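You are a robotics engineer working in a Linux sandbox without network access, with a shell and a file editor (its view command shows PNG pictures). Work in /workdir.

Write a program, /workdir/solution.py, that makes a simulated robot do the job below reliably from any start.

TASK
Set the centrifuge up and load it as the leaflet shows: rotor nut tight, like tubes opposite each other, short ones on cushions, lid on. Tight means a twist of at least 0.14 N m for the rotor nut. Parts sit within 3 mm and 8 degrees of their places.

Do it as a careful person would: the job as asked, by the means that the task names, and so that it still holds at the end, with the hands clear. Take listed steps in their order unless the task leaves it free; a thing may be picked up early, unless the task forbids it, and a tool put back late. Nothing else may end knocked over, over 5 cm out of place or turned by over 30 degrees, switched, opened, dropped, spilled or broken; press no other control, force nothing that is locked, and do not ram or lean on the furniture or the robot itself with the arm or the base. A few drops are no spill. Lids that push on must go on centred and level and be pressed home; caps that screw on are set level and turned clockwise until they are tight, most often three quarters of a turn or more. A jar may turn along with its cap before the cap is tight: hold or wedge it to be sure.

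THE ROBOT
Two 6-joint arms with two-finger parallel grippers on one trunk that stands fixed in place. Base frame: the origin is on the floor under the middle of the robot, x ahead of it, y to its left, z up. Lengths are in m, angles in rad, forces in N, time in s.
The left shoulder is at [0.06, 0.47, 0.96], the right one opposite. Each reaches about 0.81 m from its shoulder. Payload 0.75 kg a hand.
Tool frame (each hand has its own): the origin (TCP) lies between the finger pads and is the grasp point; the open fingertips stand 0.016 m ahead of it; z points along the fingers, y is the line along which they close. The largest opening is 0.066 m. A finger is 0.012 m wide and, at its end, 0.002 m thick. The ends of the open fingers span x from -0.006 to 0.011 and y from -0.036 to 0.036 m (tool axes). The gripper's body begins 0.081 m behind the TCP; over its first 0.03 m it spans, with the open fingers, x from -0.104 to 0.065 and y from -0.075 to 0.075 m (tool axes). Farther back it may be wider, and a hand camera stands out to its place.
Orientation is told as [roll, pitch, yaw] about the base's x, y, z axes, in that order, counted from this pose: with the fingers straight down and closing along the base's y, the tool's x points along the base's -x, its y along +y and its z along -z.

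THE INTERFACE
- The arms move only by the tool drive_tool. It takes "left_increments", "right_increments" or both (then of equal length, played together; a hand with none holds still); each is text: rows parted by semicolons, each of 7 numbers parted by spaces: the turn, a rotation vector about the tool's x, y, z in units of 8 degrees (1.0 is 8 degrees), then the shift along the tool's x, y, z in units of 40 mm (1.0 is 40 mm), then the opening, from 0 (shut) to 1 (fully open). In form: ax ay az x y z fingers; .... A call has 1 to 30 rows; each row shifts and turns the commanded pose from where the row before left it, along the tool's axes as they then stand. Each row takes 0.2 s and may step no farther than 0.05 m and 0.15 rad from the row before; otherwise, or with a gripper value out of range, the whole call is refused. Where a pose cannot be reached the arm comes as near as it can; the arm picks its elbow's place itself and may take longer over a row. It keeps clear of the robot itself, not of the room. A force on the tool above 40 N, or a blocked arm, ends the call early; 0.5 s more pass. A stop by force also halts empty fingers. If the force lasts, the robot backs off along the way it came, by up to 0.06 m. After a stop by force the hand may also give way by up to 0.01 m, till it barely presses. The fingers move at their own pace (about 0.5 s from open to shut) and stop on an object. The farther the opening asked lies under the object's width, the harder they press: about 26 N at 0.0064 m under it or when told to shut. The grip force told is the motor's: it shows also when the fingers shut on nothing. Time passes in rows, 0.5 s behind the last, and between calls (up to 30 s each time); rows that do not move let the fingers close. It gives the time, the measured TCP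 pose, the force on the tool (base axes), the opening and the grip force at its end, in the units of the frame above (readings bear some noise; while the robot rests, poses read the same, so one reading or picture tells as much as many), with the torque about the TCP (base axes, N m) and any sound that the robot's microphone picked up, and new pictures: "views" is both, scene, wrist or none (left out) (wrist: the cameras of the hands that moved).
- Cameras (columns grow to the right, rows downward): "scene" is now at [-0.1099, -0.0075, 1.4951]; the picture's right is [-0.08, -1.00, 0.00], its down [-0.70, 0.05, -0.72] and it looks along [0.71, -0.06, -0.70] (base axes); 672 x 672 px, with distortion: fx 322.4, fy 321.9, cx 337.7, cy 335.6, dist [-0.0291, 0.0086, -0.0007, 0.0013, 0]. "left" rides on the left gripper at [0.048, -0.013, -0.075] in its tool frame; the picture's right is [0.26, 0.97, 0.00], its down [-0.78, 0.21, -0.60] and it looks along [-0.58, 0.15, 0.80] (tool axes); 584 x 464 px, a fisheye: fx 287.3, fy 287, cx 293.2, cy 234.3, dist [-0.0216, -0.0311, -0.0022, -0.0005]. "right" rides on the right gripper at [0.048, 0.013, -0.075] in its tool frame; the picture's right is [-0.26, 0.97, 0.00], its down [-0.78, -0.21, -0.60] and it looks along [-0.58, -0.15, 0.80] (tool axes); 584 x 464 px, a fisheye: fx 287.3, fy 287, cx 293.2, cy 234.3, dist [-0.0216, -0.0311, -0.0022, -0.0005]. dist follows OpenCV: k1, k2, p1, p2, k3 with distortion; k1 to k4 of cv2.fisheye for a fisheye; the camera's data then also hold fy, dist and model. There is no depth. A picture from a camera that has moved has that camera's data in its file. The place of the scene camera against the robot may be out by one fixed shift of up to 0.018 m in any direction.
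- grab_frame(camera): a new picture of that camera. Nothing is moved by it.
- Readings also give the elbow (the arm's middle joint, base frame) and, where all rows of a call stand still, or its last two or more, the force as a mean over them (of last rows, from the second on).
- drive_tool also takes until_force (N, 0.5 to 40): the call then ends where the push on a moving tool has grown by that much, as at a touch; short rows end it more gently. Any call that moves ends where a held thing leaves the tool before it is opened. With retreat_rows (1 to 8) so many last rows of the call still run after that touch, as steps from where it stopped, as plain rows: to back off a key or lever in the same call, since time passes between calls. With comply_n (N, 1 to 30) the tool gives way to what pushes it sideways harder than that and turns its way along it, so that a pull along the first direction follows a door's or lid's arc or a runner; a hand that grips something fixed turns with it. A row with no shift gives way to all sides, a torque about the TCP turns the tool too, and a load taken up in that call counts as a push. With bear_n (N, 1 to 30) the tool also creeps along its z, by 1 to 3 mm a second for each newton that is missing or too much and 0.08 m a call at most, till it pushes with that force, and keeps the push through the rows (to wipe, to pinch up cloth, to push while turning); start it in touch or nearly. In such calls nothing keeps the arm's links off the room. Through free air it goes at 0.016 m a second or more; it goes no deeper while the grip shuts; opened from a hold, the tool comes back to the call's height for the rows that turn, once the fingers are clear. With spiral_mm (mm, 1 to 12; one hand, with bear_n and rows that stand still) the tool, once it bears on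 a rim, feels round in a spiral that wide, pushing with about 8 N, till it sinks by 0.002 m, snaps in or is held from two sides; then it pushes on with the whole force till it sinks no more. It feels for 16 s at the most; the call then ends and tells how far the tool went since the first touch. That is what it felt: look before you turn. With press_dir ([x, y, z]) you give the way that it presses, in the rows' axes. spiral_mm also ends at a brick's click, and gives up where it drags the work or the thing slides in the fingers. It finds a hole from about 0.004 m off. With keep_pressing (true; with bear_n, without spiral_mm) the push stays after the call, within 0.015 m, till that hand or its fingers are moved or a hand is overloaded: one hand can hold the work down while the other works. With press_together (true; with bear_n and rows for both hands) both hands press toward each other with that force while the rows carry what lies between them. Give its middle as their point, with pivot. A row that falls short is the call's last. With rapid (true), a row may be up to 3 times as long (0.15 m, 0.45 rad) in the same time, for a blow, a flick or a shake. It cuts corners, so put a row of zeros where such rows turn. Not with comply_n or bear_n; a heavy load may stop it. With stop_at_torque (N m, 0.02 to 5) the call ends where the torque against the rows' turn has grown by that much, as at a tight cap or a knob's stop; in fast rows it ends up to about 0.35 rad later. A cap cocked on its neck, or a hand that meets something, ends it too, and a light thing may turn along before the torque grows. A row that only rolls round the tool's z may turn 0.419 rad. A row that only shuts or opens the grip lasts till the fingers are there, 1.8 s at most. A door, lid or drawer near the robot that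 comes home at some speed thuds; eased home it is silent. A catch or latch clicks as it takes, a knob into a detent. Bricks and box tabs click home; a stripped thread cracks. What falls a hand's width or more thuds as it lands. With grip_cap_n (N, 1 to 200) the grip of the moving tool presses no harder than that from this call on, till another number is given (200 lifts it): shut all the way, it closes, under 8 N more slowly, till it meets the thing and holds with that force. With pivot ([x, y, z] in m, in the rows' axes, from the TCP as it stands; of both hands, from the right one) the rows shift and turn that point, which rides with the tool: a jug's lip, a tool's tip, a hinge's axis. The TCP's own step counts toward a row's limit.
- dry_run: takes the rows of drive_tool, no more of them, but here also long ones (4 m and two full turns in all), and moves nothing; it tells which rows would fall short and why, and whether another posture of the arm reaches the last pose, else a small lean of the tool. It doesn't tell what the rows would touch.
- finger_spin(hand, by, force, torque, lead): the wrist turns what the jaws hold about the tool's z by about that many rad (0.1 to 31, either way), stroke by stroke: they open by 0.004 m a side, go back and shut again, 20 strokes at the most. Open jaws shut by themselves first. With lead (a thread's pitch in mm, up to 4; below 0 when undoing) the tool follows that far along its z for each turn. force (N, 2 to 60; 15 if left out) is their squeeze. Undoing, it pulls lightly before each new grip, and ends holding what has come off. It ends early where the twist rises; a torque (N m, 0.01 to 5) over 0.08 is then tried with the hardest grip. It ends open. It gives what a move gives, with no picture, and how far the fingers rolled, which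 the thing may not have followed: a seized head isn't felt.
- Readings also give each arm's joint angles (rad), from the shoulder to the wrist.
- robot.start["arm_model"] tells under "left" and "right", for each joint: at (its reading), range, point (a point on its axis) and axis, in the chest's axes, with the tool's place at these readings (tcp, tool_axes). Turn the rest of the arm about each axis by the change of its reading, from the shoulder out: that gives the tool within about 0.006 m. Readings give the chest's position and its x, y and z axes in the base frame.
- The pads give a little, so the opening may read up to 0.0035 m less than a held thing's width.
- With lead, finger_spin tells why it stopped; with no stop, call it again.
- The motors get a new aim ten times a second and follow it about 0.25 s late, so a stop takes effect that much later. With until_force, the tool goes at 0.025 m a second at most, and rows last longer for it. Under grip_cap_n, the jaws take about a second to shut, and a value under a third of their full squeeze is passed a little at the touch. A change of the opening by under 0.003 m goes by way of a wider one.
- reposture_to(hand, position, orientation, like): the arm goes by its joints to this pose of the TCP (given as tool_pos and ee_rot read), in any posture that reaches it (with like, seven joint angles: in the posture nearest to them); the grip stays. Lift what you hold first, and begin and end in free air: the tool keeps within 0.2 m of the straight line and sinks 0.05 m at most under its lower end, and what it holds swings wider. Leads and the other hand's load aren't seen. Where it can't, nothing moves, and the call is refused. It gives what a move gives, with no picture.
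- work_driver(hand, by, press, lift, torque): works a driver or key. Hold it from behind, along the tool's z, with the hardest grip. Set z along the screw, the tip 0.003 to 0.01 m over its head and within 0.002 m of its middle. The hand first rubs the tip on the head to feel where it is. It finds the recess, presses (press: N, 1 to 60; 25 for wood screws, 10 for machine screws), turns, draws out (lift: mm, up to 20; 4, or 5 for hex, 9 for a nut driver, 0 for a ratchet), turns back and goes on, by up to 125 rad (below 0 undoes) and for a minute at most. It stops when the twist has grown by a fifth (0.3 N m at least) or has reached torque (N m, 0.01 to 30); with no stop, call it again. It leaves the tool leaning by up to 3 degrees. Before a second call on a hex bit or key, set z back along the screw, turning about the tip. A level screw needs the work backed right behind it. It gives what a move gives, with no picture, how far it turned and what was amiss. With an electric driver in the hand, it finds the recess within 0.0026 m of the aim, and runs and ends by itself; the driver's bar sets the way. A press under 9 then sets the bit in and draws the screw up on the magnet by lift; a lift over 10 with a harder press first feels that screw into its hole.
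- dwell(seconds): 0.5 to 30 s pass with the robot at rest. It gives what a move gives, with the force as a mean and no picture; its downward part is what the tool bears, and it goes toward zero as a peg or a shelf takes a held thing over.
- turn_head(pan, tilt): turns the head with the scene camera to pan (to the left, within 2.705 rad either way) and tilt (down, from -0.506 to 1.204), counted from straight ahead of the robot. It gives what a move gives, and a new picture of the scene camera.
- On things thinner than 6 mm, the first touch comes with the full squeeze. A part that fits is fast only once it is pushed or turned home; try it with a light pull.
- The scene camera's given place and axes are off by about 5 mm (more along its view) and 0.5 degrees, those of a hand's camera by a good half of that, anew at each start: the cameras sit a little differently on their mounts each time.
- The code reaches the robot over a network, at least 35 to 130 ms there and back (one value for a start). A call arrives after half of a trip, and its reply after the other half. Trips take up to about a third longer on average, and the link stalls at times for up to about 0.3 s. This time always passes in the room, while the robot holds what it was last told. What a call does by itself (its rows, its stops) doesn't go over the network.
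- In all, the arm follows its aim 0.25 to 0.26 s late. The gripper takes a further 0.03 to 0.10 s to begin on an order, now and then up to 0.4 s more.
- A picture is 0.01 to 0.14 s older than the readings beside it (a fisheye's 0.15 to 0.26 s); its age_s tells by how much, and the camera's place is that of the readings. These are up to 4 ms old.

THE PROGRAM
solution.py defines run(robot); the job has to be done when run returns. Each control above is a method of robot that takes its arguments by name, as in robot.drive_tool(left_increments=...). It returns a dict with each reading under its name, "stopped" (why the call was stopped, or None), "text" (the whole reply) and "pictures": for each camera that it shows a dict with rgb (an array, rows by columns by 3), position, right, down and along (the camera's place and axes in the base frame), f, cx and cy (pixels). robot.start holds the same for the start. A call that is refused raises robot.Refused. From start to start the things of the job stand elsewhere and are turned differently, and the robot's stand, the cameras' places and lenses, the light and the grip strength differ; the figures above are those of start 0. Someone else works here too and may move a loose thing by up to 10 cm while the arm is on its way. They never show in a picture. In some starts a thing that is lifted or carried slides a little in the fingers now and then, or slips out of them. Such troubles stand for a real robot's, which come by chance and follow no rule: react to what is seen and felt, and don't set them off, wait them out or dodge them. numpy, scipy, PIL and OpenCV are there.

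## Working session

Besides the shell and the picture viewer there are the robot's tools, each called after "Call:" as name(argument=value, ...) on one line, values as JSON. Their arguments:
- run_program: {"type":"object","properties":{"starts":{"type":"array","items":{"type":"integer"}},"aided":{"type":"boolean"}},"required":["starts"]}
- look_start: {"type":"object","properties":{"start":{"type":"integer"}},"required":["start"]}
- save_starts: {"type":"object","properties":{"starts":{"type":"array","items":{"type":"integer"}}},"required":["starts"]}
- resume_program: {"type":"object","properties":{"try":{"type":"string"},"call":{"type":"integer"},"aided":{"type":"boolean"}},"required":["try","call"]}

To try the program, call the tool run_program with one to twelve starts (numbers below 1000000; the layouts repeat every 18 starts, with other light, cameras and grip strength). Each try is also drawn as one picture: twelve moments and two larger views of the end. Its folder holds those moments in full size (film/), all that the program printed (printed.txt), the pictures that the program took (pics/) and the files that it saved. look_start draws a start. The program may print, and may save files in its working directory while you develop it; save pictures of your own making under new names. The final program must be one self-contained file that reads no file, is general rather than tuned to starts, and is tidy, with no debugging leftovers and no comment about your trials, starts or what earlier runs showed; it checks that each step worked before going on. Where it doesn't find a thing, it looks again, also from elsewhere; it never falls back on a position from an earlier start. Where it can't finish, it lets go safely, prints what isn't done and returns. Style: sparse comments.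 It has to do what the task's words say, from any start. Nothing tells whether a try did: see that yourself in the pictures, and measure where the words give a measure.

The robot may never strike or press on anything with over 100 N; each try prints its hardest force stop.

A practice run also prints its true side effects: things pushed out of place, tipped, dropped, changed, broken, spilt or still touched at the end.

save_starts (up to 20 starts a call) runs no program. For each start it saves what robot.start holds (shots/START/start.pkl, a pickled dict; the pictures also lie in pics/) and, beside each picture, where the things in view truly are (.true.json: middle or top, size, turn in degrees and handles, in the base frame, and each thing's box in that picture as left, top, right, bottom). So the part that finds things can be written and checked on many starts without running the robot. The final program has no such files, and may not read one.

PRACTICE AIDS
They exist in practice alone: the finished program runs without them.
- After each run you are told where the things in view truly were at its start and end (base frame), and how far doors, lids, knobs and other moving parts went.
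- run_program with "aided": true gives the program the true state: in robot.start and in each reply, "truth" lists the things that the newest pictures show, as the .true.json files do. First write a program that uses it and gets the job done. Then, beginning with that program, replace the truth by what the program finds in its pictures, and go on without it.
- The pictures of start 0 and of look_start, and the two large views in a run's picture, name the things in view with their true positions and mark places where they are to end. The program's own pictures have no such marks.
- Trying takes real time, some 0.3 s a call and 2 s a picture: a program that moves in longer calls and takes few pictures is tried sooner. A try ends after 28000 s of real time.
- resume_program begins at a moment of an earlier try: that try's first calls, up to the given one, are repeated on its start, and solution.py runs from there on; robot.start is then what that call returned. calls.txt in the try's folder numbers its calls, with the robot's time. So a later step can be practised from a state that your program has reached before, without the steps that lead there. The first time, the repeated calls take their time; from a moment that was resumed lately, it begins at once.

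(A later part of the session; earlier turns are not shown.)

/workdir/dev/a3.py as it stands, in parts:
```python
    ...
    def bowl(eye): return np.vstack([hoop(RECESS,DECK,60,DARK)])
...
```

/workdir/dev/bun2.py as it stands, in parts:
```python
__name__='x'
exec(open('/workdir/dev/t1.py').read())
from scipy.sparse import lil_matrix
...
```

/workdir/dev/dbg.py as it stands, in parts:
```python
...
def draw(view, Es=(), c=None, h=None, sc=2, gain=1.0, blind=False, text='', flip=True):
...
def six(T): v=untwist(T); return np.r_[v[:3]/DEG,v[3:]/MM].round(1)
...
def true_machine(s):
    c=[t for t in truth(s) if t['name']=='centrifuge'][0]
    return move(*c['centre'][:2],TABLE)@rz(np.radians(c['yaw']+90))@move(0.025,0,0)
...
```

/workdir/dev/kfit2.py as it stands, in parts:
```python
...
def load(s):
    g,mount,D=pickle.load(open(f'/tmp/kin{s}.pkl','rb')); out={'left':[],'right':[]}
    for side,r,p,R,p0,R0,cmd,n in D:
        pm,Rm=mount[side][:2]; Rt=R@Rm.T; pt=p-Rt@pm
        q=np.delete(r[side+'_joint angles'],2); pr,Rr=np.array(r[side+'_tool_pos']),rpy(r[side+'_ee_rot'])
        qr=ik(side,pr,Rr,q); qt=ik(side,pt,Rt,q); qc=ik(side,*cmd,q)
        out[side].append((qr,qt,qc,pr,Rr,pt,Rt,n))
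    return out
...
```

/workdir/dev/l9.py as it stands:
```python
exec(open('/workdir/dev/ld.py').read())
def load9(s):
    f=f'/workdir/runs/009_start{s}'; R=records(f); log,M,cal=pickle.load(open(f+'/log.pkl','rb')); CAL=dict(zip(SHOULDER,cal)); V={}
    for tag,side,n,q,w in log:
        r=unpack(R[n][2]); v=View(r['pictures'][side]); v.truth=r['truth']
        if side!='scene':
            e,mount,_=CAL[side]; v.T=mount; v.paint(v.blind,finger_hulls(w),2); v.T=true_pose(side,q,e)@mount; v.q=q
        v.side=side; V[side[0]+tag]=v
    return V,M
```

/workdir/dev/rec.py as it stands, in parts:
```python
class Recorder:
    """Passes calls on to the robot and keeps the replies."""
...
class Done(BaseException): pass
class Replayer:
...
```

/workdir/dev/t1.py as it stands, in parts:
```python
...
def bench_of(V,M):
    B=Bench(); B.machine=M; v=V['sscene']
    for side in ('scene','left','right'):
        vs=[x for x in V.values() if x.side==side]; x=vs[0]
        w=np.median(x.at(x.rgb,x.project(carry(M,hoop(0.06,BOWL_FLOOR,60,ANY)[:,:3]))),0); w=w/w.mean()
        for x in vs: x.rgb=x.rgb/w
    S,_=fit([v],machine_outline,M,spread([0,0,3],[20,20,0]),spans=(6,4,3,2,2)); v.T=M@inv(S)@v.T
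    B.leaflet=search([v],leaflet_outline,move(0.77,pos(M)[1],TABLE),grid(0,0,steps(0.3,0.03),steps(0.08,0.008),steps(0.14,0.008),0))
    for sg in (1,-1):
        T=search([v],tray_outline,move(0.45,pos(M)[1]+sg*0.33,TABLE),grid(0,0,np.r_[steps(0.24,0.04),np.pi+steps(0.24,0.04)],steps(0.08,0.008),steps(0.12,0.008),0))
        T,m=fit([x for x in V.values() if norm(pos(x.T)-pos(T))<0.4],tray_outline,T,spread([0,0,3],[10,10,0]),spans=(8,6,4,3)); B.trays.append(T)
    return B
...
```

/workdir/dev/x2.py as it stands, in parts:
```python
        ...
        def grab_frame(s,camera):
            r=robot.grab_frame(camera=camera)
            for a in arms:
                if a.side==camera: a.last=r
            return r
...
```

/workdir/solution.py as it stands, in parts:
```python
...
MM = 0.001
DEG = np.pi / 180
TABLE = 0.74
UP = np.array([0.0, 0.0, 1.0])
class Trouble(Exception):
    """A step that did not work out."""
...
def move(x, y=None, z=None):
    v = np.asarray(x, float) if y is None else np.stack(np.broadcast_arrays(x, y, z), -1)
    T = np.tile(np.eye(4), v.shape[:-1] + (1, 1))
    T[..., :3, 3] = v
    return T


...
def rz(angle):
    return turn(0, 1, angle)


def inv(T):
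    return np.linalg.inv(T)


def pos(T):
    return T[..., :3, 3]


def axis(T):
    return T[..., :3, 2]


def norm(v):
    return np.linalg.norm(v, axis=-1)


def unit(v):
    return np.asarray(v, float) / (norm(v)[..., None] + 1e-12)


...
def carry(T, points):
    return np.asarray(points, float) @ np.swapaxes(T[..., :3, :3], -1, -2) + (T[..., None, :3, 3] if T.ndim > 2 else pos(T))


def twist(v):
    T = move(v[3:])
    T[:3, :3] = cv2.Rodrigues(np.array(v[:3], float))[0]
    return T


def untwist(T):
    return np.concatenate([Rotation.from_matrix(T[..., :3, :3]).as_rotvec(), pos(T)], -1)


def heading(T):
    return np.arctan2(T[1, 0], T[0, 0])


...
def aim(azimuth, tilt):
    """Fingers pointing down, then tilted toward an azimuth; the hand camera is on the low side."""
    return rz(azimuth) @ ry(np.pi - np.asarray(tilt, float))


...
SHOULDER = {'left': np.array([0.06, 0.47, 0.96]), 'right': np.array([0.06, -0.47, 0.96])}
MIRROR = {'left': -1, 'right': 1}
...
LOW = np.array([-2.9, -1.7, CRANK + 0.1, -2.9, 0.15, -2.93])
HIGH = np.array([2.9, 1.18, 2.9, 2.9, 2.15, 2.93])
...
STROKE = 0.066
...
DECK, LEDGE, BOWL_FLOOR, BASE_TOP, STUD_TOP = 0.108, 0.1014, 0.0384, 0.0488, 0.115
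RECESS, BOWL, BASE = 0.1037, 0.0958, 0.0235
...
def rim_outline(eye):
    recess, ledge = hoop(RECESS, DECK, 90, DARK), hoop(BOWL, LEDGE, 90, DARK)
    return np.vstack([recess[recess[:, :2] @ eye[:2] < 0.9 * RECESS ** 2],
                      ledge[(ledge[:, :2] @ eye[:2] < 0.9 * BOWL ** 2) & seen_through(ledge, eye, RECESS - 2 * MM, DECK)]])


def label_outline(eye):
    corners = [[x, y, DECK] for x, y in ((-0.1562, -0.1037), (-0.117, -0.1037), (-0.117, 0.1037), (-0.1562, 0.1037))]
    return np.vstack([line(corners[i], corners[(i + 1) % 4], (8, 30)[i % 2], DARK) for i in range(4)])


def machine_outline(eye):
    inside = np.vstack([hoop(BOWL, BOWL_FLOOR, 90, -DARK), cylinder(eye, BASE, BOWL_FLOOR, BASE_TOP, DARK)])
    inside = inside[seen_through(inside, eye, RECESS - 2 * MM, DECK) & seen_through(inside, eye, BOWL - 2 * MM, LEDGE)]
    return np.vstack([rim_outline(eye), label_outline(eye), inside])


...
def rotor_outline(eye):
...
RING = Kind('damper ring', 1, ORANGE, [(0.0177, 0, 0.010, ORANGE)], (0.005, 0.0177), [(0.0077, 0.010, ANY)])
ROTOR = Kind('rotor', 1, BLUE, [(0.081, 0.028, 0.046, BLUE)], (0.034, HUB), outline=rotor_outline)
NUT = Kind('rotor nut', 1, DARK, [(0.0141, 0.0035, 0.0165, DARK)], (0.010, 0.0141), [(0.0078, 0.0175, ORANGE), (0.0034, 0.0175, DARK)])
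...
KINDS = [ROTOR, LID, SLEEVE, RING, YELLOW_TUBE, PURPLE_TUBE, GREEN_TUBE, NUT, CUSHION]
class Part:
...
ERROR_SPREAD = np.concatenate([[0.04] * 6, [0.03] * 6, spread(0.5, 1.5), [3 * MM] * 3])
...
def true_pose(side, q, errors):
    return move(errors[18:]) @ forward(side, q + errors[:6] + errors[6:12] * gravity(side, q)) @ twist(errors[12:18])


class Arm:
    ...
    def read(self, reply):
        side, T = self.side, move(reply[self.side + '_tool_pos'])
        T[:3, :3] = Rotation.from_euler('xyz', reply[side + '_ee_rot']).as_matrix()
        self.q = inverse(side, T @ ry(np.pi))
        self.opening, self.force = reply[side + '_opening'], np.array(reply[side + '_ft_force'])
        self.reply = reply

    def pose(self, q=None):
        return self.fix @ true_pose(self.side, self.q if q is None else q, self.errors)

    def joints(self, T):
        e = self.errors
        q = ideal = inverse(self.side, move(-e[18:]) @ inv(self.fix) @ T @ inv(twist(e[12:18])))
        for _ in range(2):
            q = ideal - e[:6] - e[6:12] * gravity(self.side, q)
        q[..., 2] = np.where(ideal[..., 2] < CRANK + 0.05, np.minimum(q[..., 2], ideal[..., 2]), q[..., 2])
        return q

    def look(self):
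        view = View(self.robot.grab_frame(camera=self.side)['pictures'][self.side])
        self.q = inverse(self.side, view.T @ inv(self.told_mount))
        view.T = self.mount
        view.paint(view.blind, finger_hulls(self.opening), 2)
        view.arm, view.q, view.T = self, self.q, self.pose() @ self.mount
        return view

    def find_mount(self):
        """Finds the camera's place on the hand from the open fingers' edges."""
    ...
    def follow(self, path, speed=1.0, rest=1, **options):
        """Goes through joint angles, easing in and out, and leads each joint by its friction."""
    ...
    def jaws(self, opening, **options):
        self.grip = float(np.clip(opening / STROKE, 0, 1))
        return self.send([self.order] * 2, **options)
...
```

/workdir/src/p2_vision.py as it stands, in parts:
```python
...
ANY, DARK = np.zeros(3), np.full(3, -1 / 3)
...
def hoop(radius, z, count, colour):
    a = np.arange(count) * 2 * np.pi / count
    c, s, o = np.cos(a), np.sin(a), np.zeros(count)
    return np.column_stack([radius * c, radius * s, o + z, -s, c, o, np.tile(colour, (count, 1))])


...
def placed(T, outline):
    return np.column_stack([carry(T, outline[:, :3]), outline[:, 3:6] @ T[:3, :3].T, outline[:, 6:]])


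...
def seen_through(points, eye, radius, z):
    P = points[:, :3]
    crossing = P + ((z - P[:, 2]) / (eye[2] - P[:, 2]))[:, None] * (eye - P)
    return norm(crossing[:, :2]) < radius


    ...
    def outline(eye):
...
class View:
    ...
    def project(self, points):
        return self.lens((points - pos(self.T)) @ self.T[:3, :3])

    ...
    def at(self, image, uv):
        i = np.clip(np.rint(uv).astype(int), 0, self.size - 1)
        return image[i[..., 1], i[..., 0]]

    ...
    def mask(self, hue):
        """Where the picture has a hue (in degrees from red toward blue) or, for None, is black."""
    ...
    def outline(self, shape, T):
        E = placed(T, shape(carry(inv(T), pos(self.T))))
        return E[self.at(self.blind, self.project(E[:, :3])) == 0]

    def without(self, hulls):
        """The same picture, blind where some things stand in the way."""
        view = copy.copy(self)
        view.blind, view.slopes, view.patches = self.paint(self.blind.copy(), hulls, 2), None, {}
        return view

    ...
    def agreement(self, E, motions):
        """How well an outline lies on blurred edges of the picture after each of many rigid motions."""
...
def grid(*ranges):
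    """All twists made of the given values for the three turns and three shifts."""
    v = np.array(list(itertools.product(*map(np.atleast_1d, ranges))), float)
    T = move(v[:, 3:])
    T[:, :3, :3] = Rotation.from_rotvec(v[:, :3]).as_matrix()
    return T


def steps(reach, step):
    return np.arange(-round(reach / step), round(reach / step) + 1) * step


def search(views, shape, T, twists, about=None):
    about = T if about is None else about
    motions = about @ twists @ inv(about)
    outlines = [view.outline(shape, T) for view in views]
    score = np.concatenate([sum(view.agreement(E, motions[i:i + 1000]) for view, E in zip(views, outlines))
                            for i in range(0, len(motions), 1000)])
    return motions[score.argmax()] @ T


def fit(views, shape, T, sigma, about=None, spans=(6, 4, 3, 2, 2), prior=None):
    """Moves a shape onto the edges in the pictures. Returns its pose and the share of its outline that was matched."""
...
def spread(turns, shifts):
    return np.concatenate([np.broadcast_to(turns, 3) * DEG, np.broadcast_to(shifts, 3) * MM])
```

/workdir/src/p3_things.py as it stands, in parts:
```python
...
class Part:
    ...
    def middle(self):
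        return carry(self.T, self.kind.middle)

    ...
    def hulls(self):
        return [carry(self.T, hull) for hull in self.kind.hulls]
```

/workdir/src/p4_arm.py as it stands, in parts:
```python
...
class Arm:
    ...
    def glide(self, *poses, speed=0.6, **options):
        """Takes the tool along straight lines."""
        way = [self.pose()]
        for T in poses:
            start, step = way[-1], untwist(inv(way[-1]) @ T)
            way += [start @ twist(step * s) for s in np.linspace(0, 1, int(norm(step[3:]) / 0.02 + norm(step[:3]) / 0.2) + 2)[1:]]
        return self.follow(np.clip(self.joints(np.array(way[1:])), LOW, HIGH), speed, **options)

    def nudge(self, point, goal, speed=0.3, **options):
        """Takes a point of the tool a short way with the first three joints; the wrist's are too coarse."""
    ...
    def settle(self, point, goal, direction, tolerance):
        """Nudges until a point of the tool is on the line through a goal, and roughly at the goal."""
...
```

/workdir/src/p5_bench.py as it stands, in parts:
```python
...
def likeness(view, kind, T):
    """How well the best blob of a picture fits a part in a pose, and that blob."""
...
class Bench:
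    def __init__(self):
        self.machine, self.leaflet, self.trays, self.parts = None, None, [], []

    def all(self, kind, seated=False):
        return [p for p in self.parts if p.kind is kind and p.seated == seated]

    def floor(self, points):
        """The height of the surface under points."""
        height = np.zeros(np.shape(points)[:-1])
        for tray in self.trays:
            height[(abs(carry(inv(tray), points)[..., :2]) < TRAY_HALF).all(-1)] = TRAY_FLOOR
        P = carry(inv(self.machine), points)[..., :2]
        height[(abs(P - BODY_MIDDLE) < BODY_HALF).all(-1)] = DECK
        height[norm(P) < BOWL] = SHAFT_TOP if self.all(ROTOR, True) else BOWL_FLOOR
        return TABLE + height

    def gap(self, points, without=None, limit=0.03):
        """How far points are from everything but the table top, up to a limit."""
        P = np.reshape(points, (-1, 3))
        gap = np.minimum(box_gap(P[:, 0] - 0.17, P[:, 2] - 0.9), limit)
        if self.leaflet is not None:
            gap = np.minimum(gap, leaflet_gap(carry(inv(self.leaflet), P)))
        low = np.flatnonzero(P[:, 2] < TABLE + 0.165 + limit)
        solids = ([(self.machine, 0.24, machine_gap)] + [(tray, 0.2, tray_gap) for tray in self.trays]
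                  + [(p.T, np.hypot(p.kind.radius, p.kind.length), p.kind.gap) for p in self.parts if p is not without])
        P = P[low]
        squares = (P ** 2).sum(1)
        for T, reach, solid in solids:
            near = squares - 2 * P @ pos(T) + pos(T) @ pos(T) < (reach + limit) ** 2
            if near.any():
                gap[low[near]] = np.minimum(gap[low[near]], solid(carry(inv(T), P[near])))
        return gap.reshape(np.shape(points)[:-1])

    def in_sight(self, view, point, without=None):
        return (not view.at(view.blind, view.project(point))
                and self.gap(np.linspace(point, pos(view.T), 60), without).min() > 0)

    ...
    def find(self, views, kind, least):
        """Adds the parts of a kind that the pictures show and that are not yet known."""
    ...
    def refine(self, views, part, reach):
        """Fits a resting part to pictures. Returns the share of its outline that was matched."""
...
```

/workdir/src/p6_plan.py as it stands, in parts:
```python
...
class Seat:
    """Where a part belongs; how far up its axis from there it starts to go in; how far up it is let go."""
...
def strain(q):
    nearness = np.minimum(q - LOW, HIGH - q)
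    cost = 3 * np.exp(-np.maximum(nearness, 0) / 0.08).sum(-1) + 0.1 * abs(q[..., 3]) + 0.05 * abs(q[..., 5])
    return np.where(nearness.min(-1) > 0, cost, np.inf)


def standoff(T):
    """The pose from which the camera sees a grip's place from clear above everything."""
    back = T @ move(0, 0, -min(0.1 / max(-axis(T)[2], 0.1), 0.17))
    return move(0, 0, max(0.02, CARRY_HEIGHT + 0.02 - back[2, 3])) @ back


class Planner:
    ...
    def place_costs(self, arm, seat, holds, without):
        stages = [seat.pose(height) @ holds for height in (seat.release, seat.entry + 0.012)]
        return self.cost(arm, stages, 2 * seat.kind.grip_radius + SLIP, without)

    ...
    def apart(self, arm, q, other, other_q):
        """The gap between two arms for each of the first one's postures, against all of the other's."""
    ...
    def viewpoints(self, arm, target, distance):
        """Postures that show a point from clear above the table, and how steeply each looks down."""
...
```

```bash
cd /workdir; python3 - <<'E'
s=open('src/p2_vision.py').read()
s=s.replace('''    score = np.concatenate([sum(view.agreement(E, motions[i:i + 1000]) for view, E in zip(views, outlines))
''','''    stride = 1 + sum(map(len, outlines)) // 130 if len(motions) > 2000 else 1
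    score = np.concatenate([sum(view.agreement(E[::stride], motions[i:i + 1000]) for view, E in zip(views, outlines))
''')
open('src/p2_vision.py','w').write(s)
s=open('src/p5_bench.py').read()
s=s.replace("self.machine, self.leaflet, self.trays, self.parts = None, None, [], []","self.machine, self.leaflet, self.trays, self.parts = Part(None, None), None, [], []")
s=s.replace("inv(self.machine)","inv(self.machine.T)").replace("[(self.machine, 0.24","[(self.machine.T, 0.24")
s=s.replace('''    def in_sight(''','''    def landmark(self, eye):
        """The outline of the centrifuge, with its rotor once that is in."""
        rotor = self.all(ROTOR, True)
        if not rotor:
            return machine_outline(eye)
        T = inv(self.machine.T) @ rotor[0].T
        E = placed(T, rotor_outline(carry(inv(T), eye)))
        return np.vstack([rim_outline(eye), label_outline(eye), E[seen_through(E, eye, RECESS - 2 * MM, DECK)]])

    def in_sight(''')
open('src/p5_bench.py','w').write(s)
s=open('dev/t1.py').read()
s=s.replace("B.machine=M","B.machine.T=M")
open('dev/t1.py','w').write(s)
E
cat > src/p7_see.py <<'E'


# ---------------------------------------------------------------- moving about and looking

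def neutral(view, machine):
    """The camera's colour cast, from the grey bowl."""
    colour = np.median(view.at(view.rgb, view.project(carry(machine, hoop(0.06, BOWL_FLOOR, 60, ANY)[:, :3]))), 0)
    return colour / colour.mean()


class Station:
    def __init__(self, robot):
        self.robot, self.bench = robot, Bench()
        self.planner, self.arms = Planner(self.bench), [Arm(robot, side) for side in SHOULDER]
        self.scene_white, self.scene_fix = 1.0, np.eye(4)

    def other(self, arm):
        return self.arms[1 - self.arms.index(arm)]

    def home(self, arm):
        return arm.joints(move(SHOULDER[arm.side] + [0.22, 0, 0.09]) @ aim(0, 0))

    def travel(self, arm, goal, opening=None):
        path, other = self.planner.way(arm, np.clip(goal, LOW, HIGH)), self.other(arm)
        if self.planner.apart(arm, path[::2], other, other.q).min() < 0.04:
            other.follow(self.planner.way(other, self.home(other)))
        if opening is not None:
            arm.grip = opening / STROKE
        if arm.follow(path, 0.7 if arm.held else 1.1):
            raise Trouble('the %s arm was stopped on its way' % arm.side)

    def park(self, arm):
        if abs(arm.q - self.home(arm)).max() > 0.1:
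            self.travel(arm, self.home(arm))

    def overview(self):
        view = View(self.robot.grab_frame(camera='scene')['pictures']['scene'], self.scene_white)
        view.T = self.scene_fix @ view.T
        return view.without([hull for arm in self.arms for hull in arm.hulls()])

    def wake(self):
        for arm in self.arms:
            arm.follow([self.home(arm)], 1.1)
            arm.find_mount()

    def find_machine(self):
        for pan, tilt in ((0, 0.85), (0.3, 0.8), (-0.3, 0.8)):
            picture = self.robot.turn_head(pan=pan, tilt=tilt)['pictures']['scene']
            view = View(picture)
            shifts = grid(0, 0, 0, steps(0.2, 5 * MM), steps(0.4, 5 * MM), 0)
            T = search([view], lambda eye: hoop(RECESS, DECK, 60, DARK), move(0.45, 0, TABLE), shifts)
            T = search([view], label_outline, T, grid(0, 0, steps(np.pi, 0.03), 0, 0, 0))
            T, matched = fit([view], machine_outline, T, spread([0, 0, 5], [20, 20, 0]), spans=(4, 3, 2, 2))
            if matched > 0.6:
                self.bench.machine.T, self.scene_white = T, neutral(view, T)
                return View(picture, self.scene_white)
        raise Trouble('the centrifuge was not found')

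    def find_furniture(self, view):
        bench, y = self.bench, self.bench.machine.T[1, 3]
        shifts = steps(0.08, 8 * MM), steps(0.13, 8 * MM), 0
        bench.leaflet = search([view], leaflet_outline, move(0.77, y, TABLE), grid(0, 0, steps(0.28, 0.04), *shifts))
        turns = np.concatenate([steps(0.2, 0.04), steps(0.2, 0.04) + np.pi])
        bench.trays = [search([view], tray_outline, move(0.45, y + side, TABLE), grid(0, 0, turns, *shifts))
                       for side in (0.33, -0.33)]

    def calibrate(self):
        """Fits the arms' errors and the centrifuge's place to all sightings of it."""
        machine = self.bench.machine

        def residuals(x):
            M, found = move(x[0], x[1], TABLE) @ rz(x[2]), [(x[:2] - pos(machine.T)[:2]) / 0.02]
            for arm, errors in zip(self.arms, x[3:].reshape(2, -1)):
                found.append(errors / ERROR_SPREAD)
                if arm.sightings:
                    q, camera = map(np.array, zip(*arm.sightings))
                    miss = untwist(inv(M @ camera) @ true_pose(arm.side, q, errors) @ arm.mount)
                    found.append((miss / spread(0.25, 1)).ravel())
            return np.concatenate(found)

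        x = np.concatenate([pos(machine.T)[:2], [heading(machine.T)], *(arm.errors for arm in self.arms)])
        x = least_squares(residuals, x, loss='soft_l1', f_scale=2, x_scale=0.01, max_nfev=12).x
        machine.T = move(x[0], x[1], TABLE) @ rz(x[2])
        for arm, errors in zip(self.arms, x[3:].reshape(2, -1)):
            arm.errors = errors

    def get_bearings(self, arm):
        """Looks at the centrifuge from postures far apart, to learn what the arm's readings miss."""
        views, visited, machine = [], [], self.bench.machine
        for _ in range(10):
            q, steep = self.planner.viewpoints(arm, pos(machine.T) + 0.08 * UP, 0.24 if arm.sightings else 0.31)
            novelty = cdist(q * [3, 3, 2, 1, 1.5, 0.6], np.array(visited) * [3, 3, 2, 1, 1.5, 0.6]).min(1) if visited else -strain(q)
            visited.append(q[np.argmax(novelty - 0.4 * strain(q) - 0.05 * abs(q - arm.q).sum(1) + np.minimum(steep, 0.75) * 4)])
            self.travel(arm, visited[-1])
            view, reach = arm.look(), 0.17 if len(arm.sightings) < 2 else 0.05
            turns = steps(reach, 0.014)
            T = search([view], machine_outline, machine.T, grid(turns, turns, steps(0.7 * reach, 0.03), 0, 0, steps(reach / 8, 0.02)), view.T)
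            T, matched = fit([view], machine_outline, T, spread(4, 20), view.T, (12, 8, 6, 4, 3, 2, 2), machine.T)
            note('bearing', arm.side, round(matched, 2), len(view.outline(machine_outline, T)), six(inv(view.T) @ T @ inv(machine.T) @ view.T))  #D
            if matched > 0.85 and len(view.outline(machine_outline, T)) > 120:
                if not arm.sightings:
                    arm.white = neutral(view, T)
                else:
                    views.append((view, inv(T) @ view.T))
                arm.sightings.append((arm.q, inv(T) @ view.T))
                self.calibrate()
            if len(arm.sightings) >= 6:
                return views
        raise Trouble('the %s hand camera could not make out the centrifuge' % arm.side)

    def look_at(self, arm, target, distance, shun=()):
        q, steep = self.planner.viewpoints(arm, target, distance)
        if not len(q):
            return []
        cost = 4 * (1 - steep) + 0.3 * strain(q) + 0.1 * abs(q - arm.q).sum(1)
        for view in shun:
            cost += 2 * np.exp(-(norm(pos(arm.pose(q) @ arm.mount) - pos(view.T)) / 0.1) ** 2)
        self.travel(arm, q[cost.argmin()], STROKE)
        return [arm.look()]

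    def sweep(self, arm, places, distance, shun=()):
        y = self.bench.machine.T[1, 3]
        return [view for x, side in places
                for view in self.look_at(arm, np.array([x, y - MIRROR[arm.side] * side, TABLE]), distance, shun)]

    def survey(self):
        self.wake()
        scene = self.find_machine()
        self.find_furniture(scene)
        told, views, sightings = self.bench.machine.T, [], []
        for arm in self.arms:
            sightings += self.get_bearings(arm)
            self.park(arm) if arm is self.arms[0] else None
        self.scene_fix = self.bench.machine.T @ inv(told)
        scene.T, self.bench.leaflet = self.scene_fix @ scene.T, self.scene_fix @ self.bench.leaflet
        for view, camera in sightings:
            view.T = self.bench.machine.T @ camera
        for arm in self.arms[::-1]:
            views += self.sweep(arm, ((0.64, 0.08), (0.65, 0.28), (0.62, 0.48), (0.38, 0.48), (0.38, 0.27)), 0.32)
            self.park(arm)
        for i, tray in enumerate(self.scene_fix @ np.array(self.bench.trays)):
            near = [view for view in views if norm(pos(view.T) - pos(tray)) < 0.42]
            self.bench.trays[i] = fit(near, tray_outline, tray, spread([0, 0, 3], [10, 10, 0]), spans=(10, 7, 5, 3))[0]
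        for kind in KINDS:
            self.bench.find([scene, *views, *(view for view, _ in sightings)], kind, 0.6)
        note('machine', six(self.bench.machine.T), [(e.errors[18:] / MM).round(1) for e in self.arms])  #D
        for p in self.bench.parts: note('part', p.kind.name, np.round(p.score, 2), six(p.T))  #D

    def notice(self, view, wanted=None):
        """Brings the loose parts up to date with a picture."""
        bench = self.bench
        for part in [p for p in bench.parts if not p.seated and p is not view.arm.held]:
            uv = view.project(part.middle())
            if norm(part.middle() - pos(view.T)) > 0.3 or not bench.in_sight(view, part.middle(), part):
                continue
            if likeness(view, part.kind, part.T)[0] > 0.2 and part is not wanted and part.kind.radius < 0.05:
                bench.refine([view], part, 3 * MM)
            elif not view.at(view.blind, view.project(carry(part.T, part.kind.patch))).any():
                if view.at(view.mask(part.kind.hue), 0.7 * view.project(carry(part.T, part.kind.patch)) + 0.3 * uv).mean() < 0.1:
                    note('gone', part.kind.name, six(part.T))  #D
                    bench.parts.remove(part)
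        for kind in KINDS:
            for p in bench.find([view], kind, 0.5):  #D
                note('new', kind.name, six(p.T), p.score)  #D

    def anchor(self, view):
        """Corrects a hand's pose by where its camera sees the centrifuge."""
        arm, M = view.arm, self.bench.machine.T
        clutter = [h for p in self.bench.parts if p.kind is not ROTOR and p.seated or p in (a.held for a in self.arms) for h in p.hulls()]
        clear = view.without(clutter + self.other(arm).hulls())
        T, matched = fit([clear], self.bench.landmark, M, spread(0.7, 3), view.T, (9, 6, 4, 3, 2, 2))
        note('  anchor', arm.side, round(matched, 2), len(clear.outline(self.bench.landmark, T)), six(inv(view.T) @ T @ inv(M) @ view.T))  #D
        show('anchor', clear, self.bench.landmark, T)  #D
        if matched > 0.6:
            arm.fix, view.T = M @ inv(T) @ arm.fix, M @ inv(T) @ view.T
        return matched > 0.6

    def watch(self, arm, busy):
        """Brings an idle arm to where its camera sees into the bowl, clear of the other's postures."""
        other, target = self.other(arm), pos(self.bench.machine.T) + DECK * UP
        q, steep = self.planner.viewpoints(arm, target, 0.27)
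        cost = 6 * abs(steep - 0.7) + 0.3 * strain(q) + 0.15 * abs(q - arm.q).sum(1) + 8 * norm(pos(arm.pose(q)) - SHOULDER[arm.side])
        for goal in q[np.argsort(cost)[:40]]:
            if self.planner.apart(arm, goal, other, busy)[0] > 0.05:
                if abs(goal - arm.q).max() > 0.05:
                    arm.fix = np.eye(4)
                    self.travel(arm, goal, STROKE)
                return True
        self.park(arm)
        return False
E
cat > src/p8_job.py <<'E'


# ---------------------------------------------------------------- the job

def gripped(kind, hold):
    """A part's pose in the hand once the pads have squared it between them."""
    point, direction = carry(hold, [0, 0, kind.grip_height]) * [1, 0, 1], unit(axis(hold) * [1, 0, 1])
    T = twist([*np.cross(axis(hold), direction), 0, 0, 0]) @ hold
    return move(point - carry(T, [0, 0, kind.grip_height])) @ T


class Job(Station):
    def choose(self, seat):
        options = [(*self.planner.grip(arm, part, seat), arm, part) for part in self.bench.all(seat.kind) for arm in self.arms]
        note('options', [(round(o[0], 1), o[2].side[0]) for o in options])  #D
        return min(options, key=lambda option: option[0])

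    def pick(self, arm, part, seat, T):
        bench, kind = self.bench, part.kind
        arm.fix = np.eye(4)
        self.travel(arm, arm.joints(standoff(T)), 2 * kind.grip_radius + GAPE)
        far = arm.look()
        self.notice(far, part)
        if part not in bench.parts:
            raise Trouble('the %s has been moved' % kind.name)
        matched = bench.refine([far], part, 8 * MM)
        show('far', far, kind.outline, part.T)  #D
        cost, T = self.planner.grip(arm, part, seat)
        note('pick', kind.name, arm.side, round(cost, 1), 'far %.2f' % matched, six(part.T), 'grip', six(inv(T) @ part.T), arm.q.round(2))  #D
        grip = inv(part.T) @ T
        if norm(untwist(inv(T) @ arm.pose())[:3]) > 0.2:
            self.travel(arm, arm.joints(standoff(T)))
        arm.glide(move(0, 0, 0.028) @ T)
        near, before = arm.look(), part.T
        matched = bench.refine([far, near], part, 0)
        part.T = fit([near], kind.outline, part.T, spread(0.5, [3, 3, 0.5]), move(part.middle()), (3, 2, 2))[0]
        show('near', near, kind.outline, part.T)  #D
        note('  near %.2f' % matched, ((pos(part.T) - pos(before)) / MM).round(1), six(part.T))  #D
        T = move(carry(part.T, [0, 0, kind.grip_height]) - carry(before, [0, 0, kind.grip_height])) @ T
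        arm.nudge(PAD, carry(T, PAD) + 0.012 * UP)
        arm.nudge(PAD, carry(T, PAD))
        arm.settle(PAD, carry(T, PAD), np.zeros(3), 1.0 * MM)
        arm.jaws(0)
        note('  shut %.1f' % (arm.opening / MM), six(inv(arm.pose()) @ part.T))  #D
        if abs(arm.opening - 2 * kind.grip_radius + MM) > 3 * MM:
            raise Trouble('the fingers missed the %s' % kind.name)
        arm.held, arm.hold = part, gripped(kind, inv(arm.pose()) @ part.T)
        rise = max(0.02, CARRY_HEIGHT - np.vstack(part.hulls())[:, 2].min())
        arm.glide(move(0, 0, rise) @ arm.pose())

    def measure(self, arm, seat, watched):
        """Finds the held part against its seat, from this hand's camera and the other's."""
        part, views = arm.held, [arm.look()]
        self.anchor(views[0])
        if watched:
            views.append(self.other(arm).look())
            self.anchor(views[1])
            views[1] = views[1].without(arm.hulls())
        part.T = arm.pose() @ arm.hold
        about = arm.pose() @ move(PAD)
        T, matched = fit(views, part.kind.outline, part.T, spread([1.5, 4, 1.5], [2, 1, 2]), about, (8, 6, 4, 3, 2, 2))
        for v in views: show('held', v, part.kind.outline, T)  #D
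        note('  held %.2f' % matched, six(inv(about) @ T @ inv(part.T) @ about), 'to seat', six(inv(seat.pose()) @ T))  #D
        part.T, arm.hold = T, inv(arm.pose()) @ T
        return matched

    def place(self, arm, seat):
        part, kind = arm.held, seat.kind
        holds = rz(TURNS[::4] if kind is ROTOR else TURNS) @ inv(arm.hold)
        cost = self.planner.place_costs(arm, seat, holds, part) + 0.05 * abs(arm.joints(seat.pose() @ holds) - arm.q).sum(-1)
        spin = holds[cost.argmin()] @ arm.hold

        def tool(height):
            return seat.pose(height) @ spin @ inv(arm.hold)

        ready = tool(seat.entry + 0.012)
        above = move(0, 0, max(0.01, CARRY_HEIGHT - carry(ready @ arm.hold, np.vstack(kind.hulls))[:, 2].min())) @ ready
        note('place', round(cost.min(), 1), arm.joints(ready).round(2))  #D
        self.travel(arm, arm.joints(above))
        watched = self.watch(self.other(arm), arm.joints(np.array([above, ready, tool(seat.release)])))
        arm.glide(ready)
        self.measure(arm, seat, watched)
        arm.glide(tool(seat.entry + 0.005))
        tip, down = pos(arm.hold), -axis(seat.pose())
        arm.settle(tip, pos(seat.pose(seat.entry + 0.003)), down, 0.45 * MM)
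        self.measure(arm, seat, watched)  #D
        arm.nudge(tip, pos(seat.pose(max(seat.release, seat.entry - 0.007))))
        note('  in', six(inv(seat.pose()) @ part.T), arm.force)  #D
        if seat.release < seat.entry - 0.008:
            arm.glide(tool(seat.release), speed=0.25)
        note('  down', six(inv(seat.pose()) @ part.T), arm.force)  #D
        self.measure(arm, seat, watched)
        if kind is NUT: raise Done()  #D
        arm.held = None
        arm.jaws(2 * kind.grip_radius + SLIP)
        part.T, part.seated = seat.pose() @ spin, True
        T = move(-0.02 * down) @ arm.pose()
        arm.glide(T, move(0, 0, max(0.02, CARRY_HEIGHT + 0.03 - T[2, 3])) @ T)
        views = [a.look() for a in self.arms if a is arm or watched]
        part.seated = kind is not ROTOR
        for view in views:
            self.anchor(view)
        views[1:] = [view.without(arm.hulls()) for view in views[1:]]
        T, matched = fit(views, kind.outline, part.T, spread(3, 3), move(part.middle()))
        for v in views: show('after', v, kind.outline, T)  #D
        note('  after %.2f' % matched, six(inv(seat.pose()) @ T))  #D
        part.seated = True
        return part

    def bring(self, seat):
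        cost, T, arm, part = self.choose(seat)
        self.pick(arm, part, seat, T)
        return self.place(arm, seat)

    def work(self):
        machine = self.bench.machine
        if not self.bench.parts:
            self.survey()
            snapshot(self)  #D
        if not self.bench.all(RING, True):
            self.bring(Seat(RING, machine, move(0, 0, BASE_TOP), STUD_TOP - BASE_TOP, 0.003))
            snapshot(self)  #D
        if not self.bench.all(ROTOR, True):
            self.bring(Seat(ROTOR, machine, move(0, 0, BASE_TOP + 0.01) @ rz(30 * DEG), STUD_TOP - BASE_TOP - 0.01, 0.003))
            snapshot(self)  #D


def run(robot):
    robot = Recorder(robot)  #D
    job = restore(robot) or Job(robot)  #D
    try:
        job.work()
    finally:  #D
        finish(robot)  #D
E
cat >> dev/rec.py <<'E'
LOG={'t0':time.time(),'robot':None,'shows':[],'f':None,'n':0}
def note(*a):
    r=LOG['robot']
    if LOG['f'] is None: LOG['f']=open('log.txt','w') if r is not None and not isinstance(r,Replayer) else sys.stdout
    print('%3d'%(r.n if r else 0),*a,file=LOG['f'],flush=True)
def show(tag,view,shape,T):
    r=LOG['robot']; E=view.outline(shape,T)
    if not len(E): return
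    uv=view.project(E[:,:3]); c=(uv.min(0)+uv.max(0))/2; h=int(max(45,np.ptp(uv,axis=0).max()/2+15))
    os.makedirs('show',exist_ok=True); LOG['n']+=1
    cv2.imwrite('show/%03d_%03d_%s.jpg'%(r.n,LOG['n'],tag),draw(view,[E],c=c.astype(int),h=h,sc=190/h,text='%d %s'%(r.n,tag),gain=1.3))
class _P(pickle.Pickler):
    def persistent_id(s,o):
        if isinstance(o,Kind): return o.name
        if isinstance(o,(Recorder,Replayer)): return 'robot'
        if isinstance(o,type) and o.__name__ in ('Job','Arm','Bench','Planner','Part','Seat'): return 'class '+o.__name__
def snapshot(job):
    r=LOG['robot']; os.makedirs('snap',exist_ok=True)
    with open('snap/%03d.pkl'%r.n,'wb') as f: _P(f).dump(job)
    note('snapshot',round(time.time()-LOG['t0']))
def thaw(path,robot):
    class U(pickle.Unpickler):
        def persistent_load(s,i): return robot if i=='robot' else globals()[i[6:]] if i.startswith('class ') else [k for k in KINDS if k.name==i][0]
    return U(open(path,'rb')).load()
def restore(robot):
    LOG['robot']=robot
    if robot.start['clock']<1: return None
    path=open('/workdir/dev/resume.txt').read().strip(); robot.n=int(os.path.basename(path)[:3])
    job=thaw(path,robot)
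    for a in job.arms:
        if a.side+'_tool_pos' in robot.start: a.read(robot.start)
    return job
def finish(robot):
    note('end: %d calls %d pics, %.0f s, %.0f s waiting'%(robot.n,robot.pics,time.time()-LOG['t0'],robot.busy))
E
cat > mk.sh <<'E'
#!/bin/bash
cd /workdir; cat src/p*.py dev/dbg.py dev/rec.py $@ > solution.py; python3 -m py_compile solution.py && python3 -m pyflakes solution.py 2>/dev/null | head
E
chmod +x mk.sh; ./mk.sh
cat > /tmp/a.py <<'E'
exec(open('/workdir/dev/l9.py').read())
R=Replayer('runs/009_start33'); LOG['robot']=R
J=Job(R); J.bench.machine.T=true_machine(15); J.bench.leaflet=move(0.74,0,TABLE)
for s in (9,0,17):
  J.bench.machine.T=true_machine(s)
  for a in J.arms:
    for d in (0.24,0.31):
        t=time.time(); q,st=J.planner.viewpoints(a,pos(J.bench.machine.T)+0.08*UP,d); print(a.side,d,len(q),st.max().round(2),round(time.time()-t,2))
    for x,y in ((0.64, 0.08), (0.65, 0.28), (0.62, 0.48), (0.38, 0.48), (0.38, 0.27)):
        q,st=J.planner.viewpoints(a,np.array([x,J.bench.machine.T[1,3]-MIRROR[a.side]*y,TABLE]),0.32); print('   ',len(q),st.max().round(2) if len(q) else 0,end='')
    print()
E
python3 /tmp/a.py
```

```text
left 0.24 94 0.96 0.02
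left 0.31 118 0.96 0.02
    27 0.91    99 0.99    172 0.99    279 0.99    246 0.99
right 0.24 286 0.99 0.03
right 0.31 275 0.99 0.03
    137 0.99    134 0.99    115 0.99    172 0.99    231 0.99
left 0.24 166 0.99 0.04
left 0.31 177 0.99 0.02
    72 0.99    131 0.99    139 0.99    202 0.99    278 0.99
right 0.24 215 0.99 0.03
right 0.31 220 0.99 0.03
    102 0.99    150 0.99    107 0.99    155 0.99    280 0.99
left 0.24 243 0.99 0.03
left 0.31 243 0.99 0.03
    113 0.99    150 0.99    110 0.99    164 0.99    279 0.99
right 0.24 134 0.99 0.02
right 0.31 156 0.99 0.02
    62 0.96    132 0.99    156 0.99    235 0.99    276 0.99
```

Call:
run_program(starts=[7,2], aided=true)

```text
start 7: the program ran to its end; ended at 263 s after 124 calls; force stops 0; side effects: none; picture: runs/010_start7/film.png
truly, at the start (base frame, m): centrifuge middle [0.418, 0.011, 0.794], turned -92.0 degrees; damper ring middle [0.258, 0.35, 0.745], turned 110.0 degrees; rotor middle [0.44, 0.335, 0.767], turned -90.0 degrees; tube sleeve middle [0.338, 0.477, 0.773], turned -174.0 degrees; yellow-capped tube middle [0.563, -0.205, 0.785], turned -90.0 degrees; tube sleeve middle [0.672, 0.315, 0.773], turned 0.0 degrees; purple-capped tube middle [0.563, -0.325, 0.785], turned -90.0 degrees; tube sleeve middle [0.616, 0.045, 0.773], turned -65.0 degrees; tube cushion middle [0.633, 0.296, 0.75], turned -47.0 degrees; short green-capped tube middle [0.657, -0.074, 0.771], turned -44.0 degrees; tube sleeve middle [0.604, 0.416, 0.773], turned 31.0 degrees; yellow-capped tube middle [0.563, -0.285, 0.785], turned -90.0 degrees; tube sleeve middle [0.417, 0.215, 0.777], turned -115.0 degrees; purple-capped tube middle [0.563, -0.245, 0.785], turned -90.0 degrees; tube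 sleeve middle [0.563, 0.205, 0.777], turned -90.0 degrees; tube cushion middle [0.647, 0.378, 0.75], turned 141.0 degrees
truly, at the end (base frame, m): centrifuge middle [0.418, 0.011, 0.794], turned -92.0 degrees; damper ring middle [0.443, 0.01, 0.787], turned -137.0 degrees; rotor middle [0.446, 0.006, 0.851], turned -139.0 degrees; tube sleeve middle [0.338, 0.477, 0.773], turned -174.0 degrees; yellow-capped tube middle [0.563, -0.205, 0.785], turned -90.0 degrees; tube sleeve middle [0.672, 0.315, 0.773], turned 0.0 degrees; purple-capped tube middle [0.563, -0.325, 0.785], turned -90.0 degrees; tube sleeve middle [0.616, 0.045, 0.773], turned -65.0 degrees; tube cushion middle [0.633, 0.296, 0.75], turned -47.0 degrees; short green-capped tube middle [0.657, -0.074, 0.771], turned -44.0 degrees; tube sleeve middle [0.604, 0.416, 0.773], turned 31.0 degrees; yellow-capped tube middle [0.563, -0.285, 0.785], turned -90.0 degrees; tube sleeve middle [0.417, 0.215, 0.777], turned -115.0 degrees; purple-capped tube middle [0.563, -0.245, 0.785], turned -90.0 degrees; tube sleeve middle [0.563, 0.205, 0.777], turned -90.0 degrees; short green-capped tube middle [0.667, -0.285, 0.771], turned -65.0 degrees

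start 2: the program crashed; ended at 211 s after 94 calls; force stops 0; side effects: cf rotor is still touched; picture: runs/010_start2/film.png
truly, at the start (base frame, m): centrifuge middle [0.435, 0.057, 0.794], turned -94.0 degrees; damper ring middle [0.619, 0.264, 0.745], turned 121.0 degrees; rotor middle [0.415, 0.384, 0.767], turned -90.0 degrees; tube sleeve middle [0.696, 0.525, 0.773], turned -141.0 degrees; yellow-capped tube middle [0.563, -0.155, 0.785], turned -90.0 degrees; tube sleeve middle [0.547, 0.354, 0.777], turned -121.0 degrees; purple-capped tube middle [0.563, -0.275, 0.785], turned -90.0 degrees; tube sleeve middle [0.61, 0.512, 0.773], turned -96.0 degrees; tube cushion middle [0.304, 0.31, 0.754], turned -64.0 degrees; short green-capped tube middle [0.74, -0.263, 0.771], turned -4.0 degrees; tube sleeve middle [0.647, 0.029, 0.773], turned 36.0 degrees; yellow-capped tube middle [0.563, -0.235, 0.785], turned -90.0 degrees; tube sleeve middle [0.382, 0.498, 0.773], turned 94.0 degrees; purple-capped tube middle [0.563, -0.195, 0.785], turned -90.0 degrees; tube sleeve middle [0.269, 0.369, 0.777], turned -142.0 degrees; tube cushion middle [0.594, 0.449, 0.75], turned 143.0 degrees
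truly, at the end (base frame, m): centrifuge middle [0.435, 0.057, 0.794], turned -94.0 degrees; damper ring middle [0.461, 0.054, 0.828], turned 82.0 degrees; rotor middle [0.415, 0.383, 0.767], turned -90.0 degrees; tube sleeve middle [0.696, 0.525, 0.773], turned -141.0 degrees; yellow-capped tube middle [0.563, -0.155, 0.785], turned -90.0 degrees; tube sleeve middle [0.547, 0.354, 0.777], turned -121.0 degrees; purple-capped tube middle [0.563, -0.275, 0.785], turned -90.0 degrees; tube sleeve middle [0.61, 0.512, 0.773], turned -96.0 degrees; tube cushion middle [0.304, 0.31, 0.754], turned -64.0 degrees; tube sleeve middle [0.647, 0.029, 0.773], turned 36.0 degrees; yellow-capped tube middle [0.563, -0.235, 0.785], turned -90.0 degrees; tube sleeve middle [0.382, 0.498, 0.773], turned 94.0 degrees; purple-capped tube middle [0.563, -0.195, 0.785], turned -90.0 degrees; tube sleeve middle [0.269, 0.369, 0.777], turned -142.0 degrees; tube cushion middle [0.594, 0.449, 0.75], turned 143.0 degrees; centrifuge lid middle [0.415, -0.215, 0.774], turned -90.0 degrees
Traceback (most recent call last):
  File "solution.py", line 1321, in run
    job.work()
    ~~~~~~~~^^
  File "solution.py", line 1313, in work
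    self.bring(Seat(ROTOR, machine, move(0, 0, BASE_TOP + 0.01) @ rz(30 * DEG), STUD_TOP - BASE_TOP - 0.01, 0.003))
    ~~~~~~~~~~^^^^^^^^^^^^^^^^^^^^^^^^^^^^^^^^^^^^^^^^^^^^^^^^^^^^^^^^^^^^^^^^^^^^^^^^^^^^^^^^^^^^^^^^^^^^^^^^^^^^^
  File "solution.py", line 1301, in bring
    self.pick(arm, part, seat, T)
    ~~~~~~~~~^^^^^^^^^^^^^^^^^^^^
  File "solution.py", line 1235, in pick
    raise Trouble('the fingers missed the %s' % kind.name)
<run_path>.Trouble: the fingers missed the rotor
```

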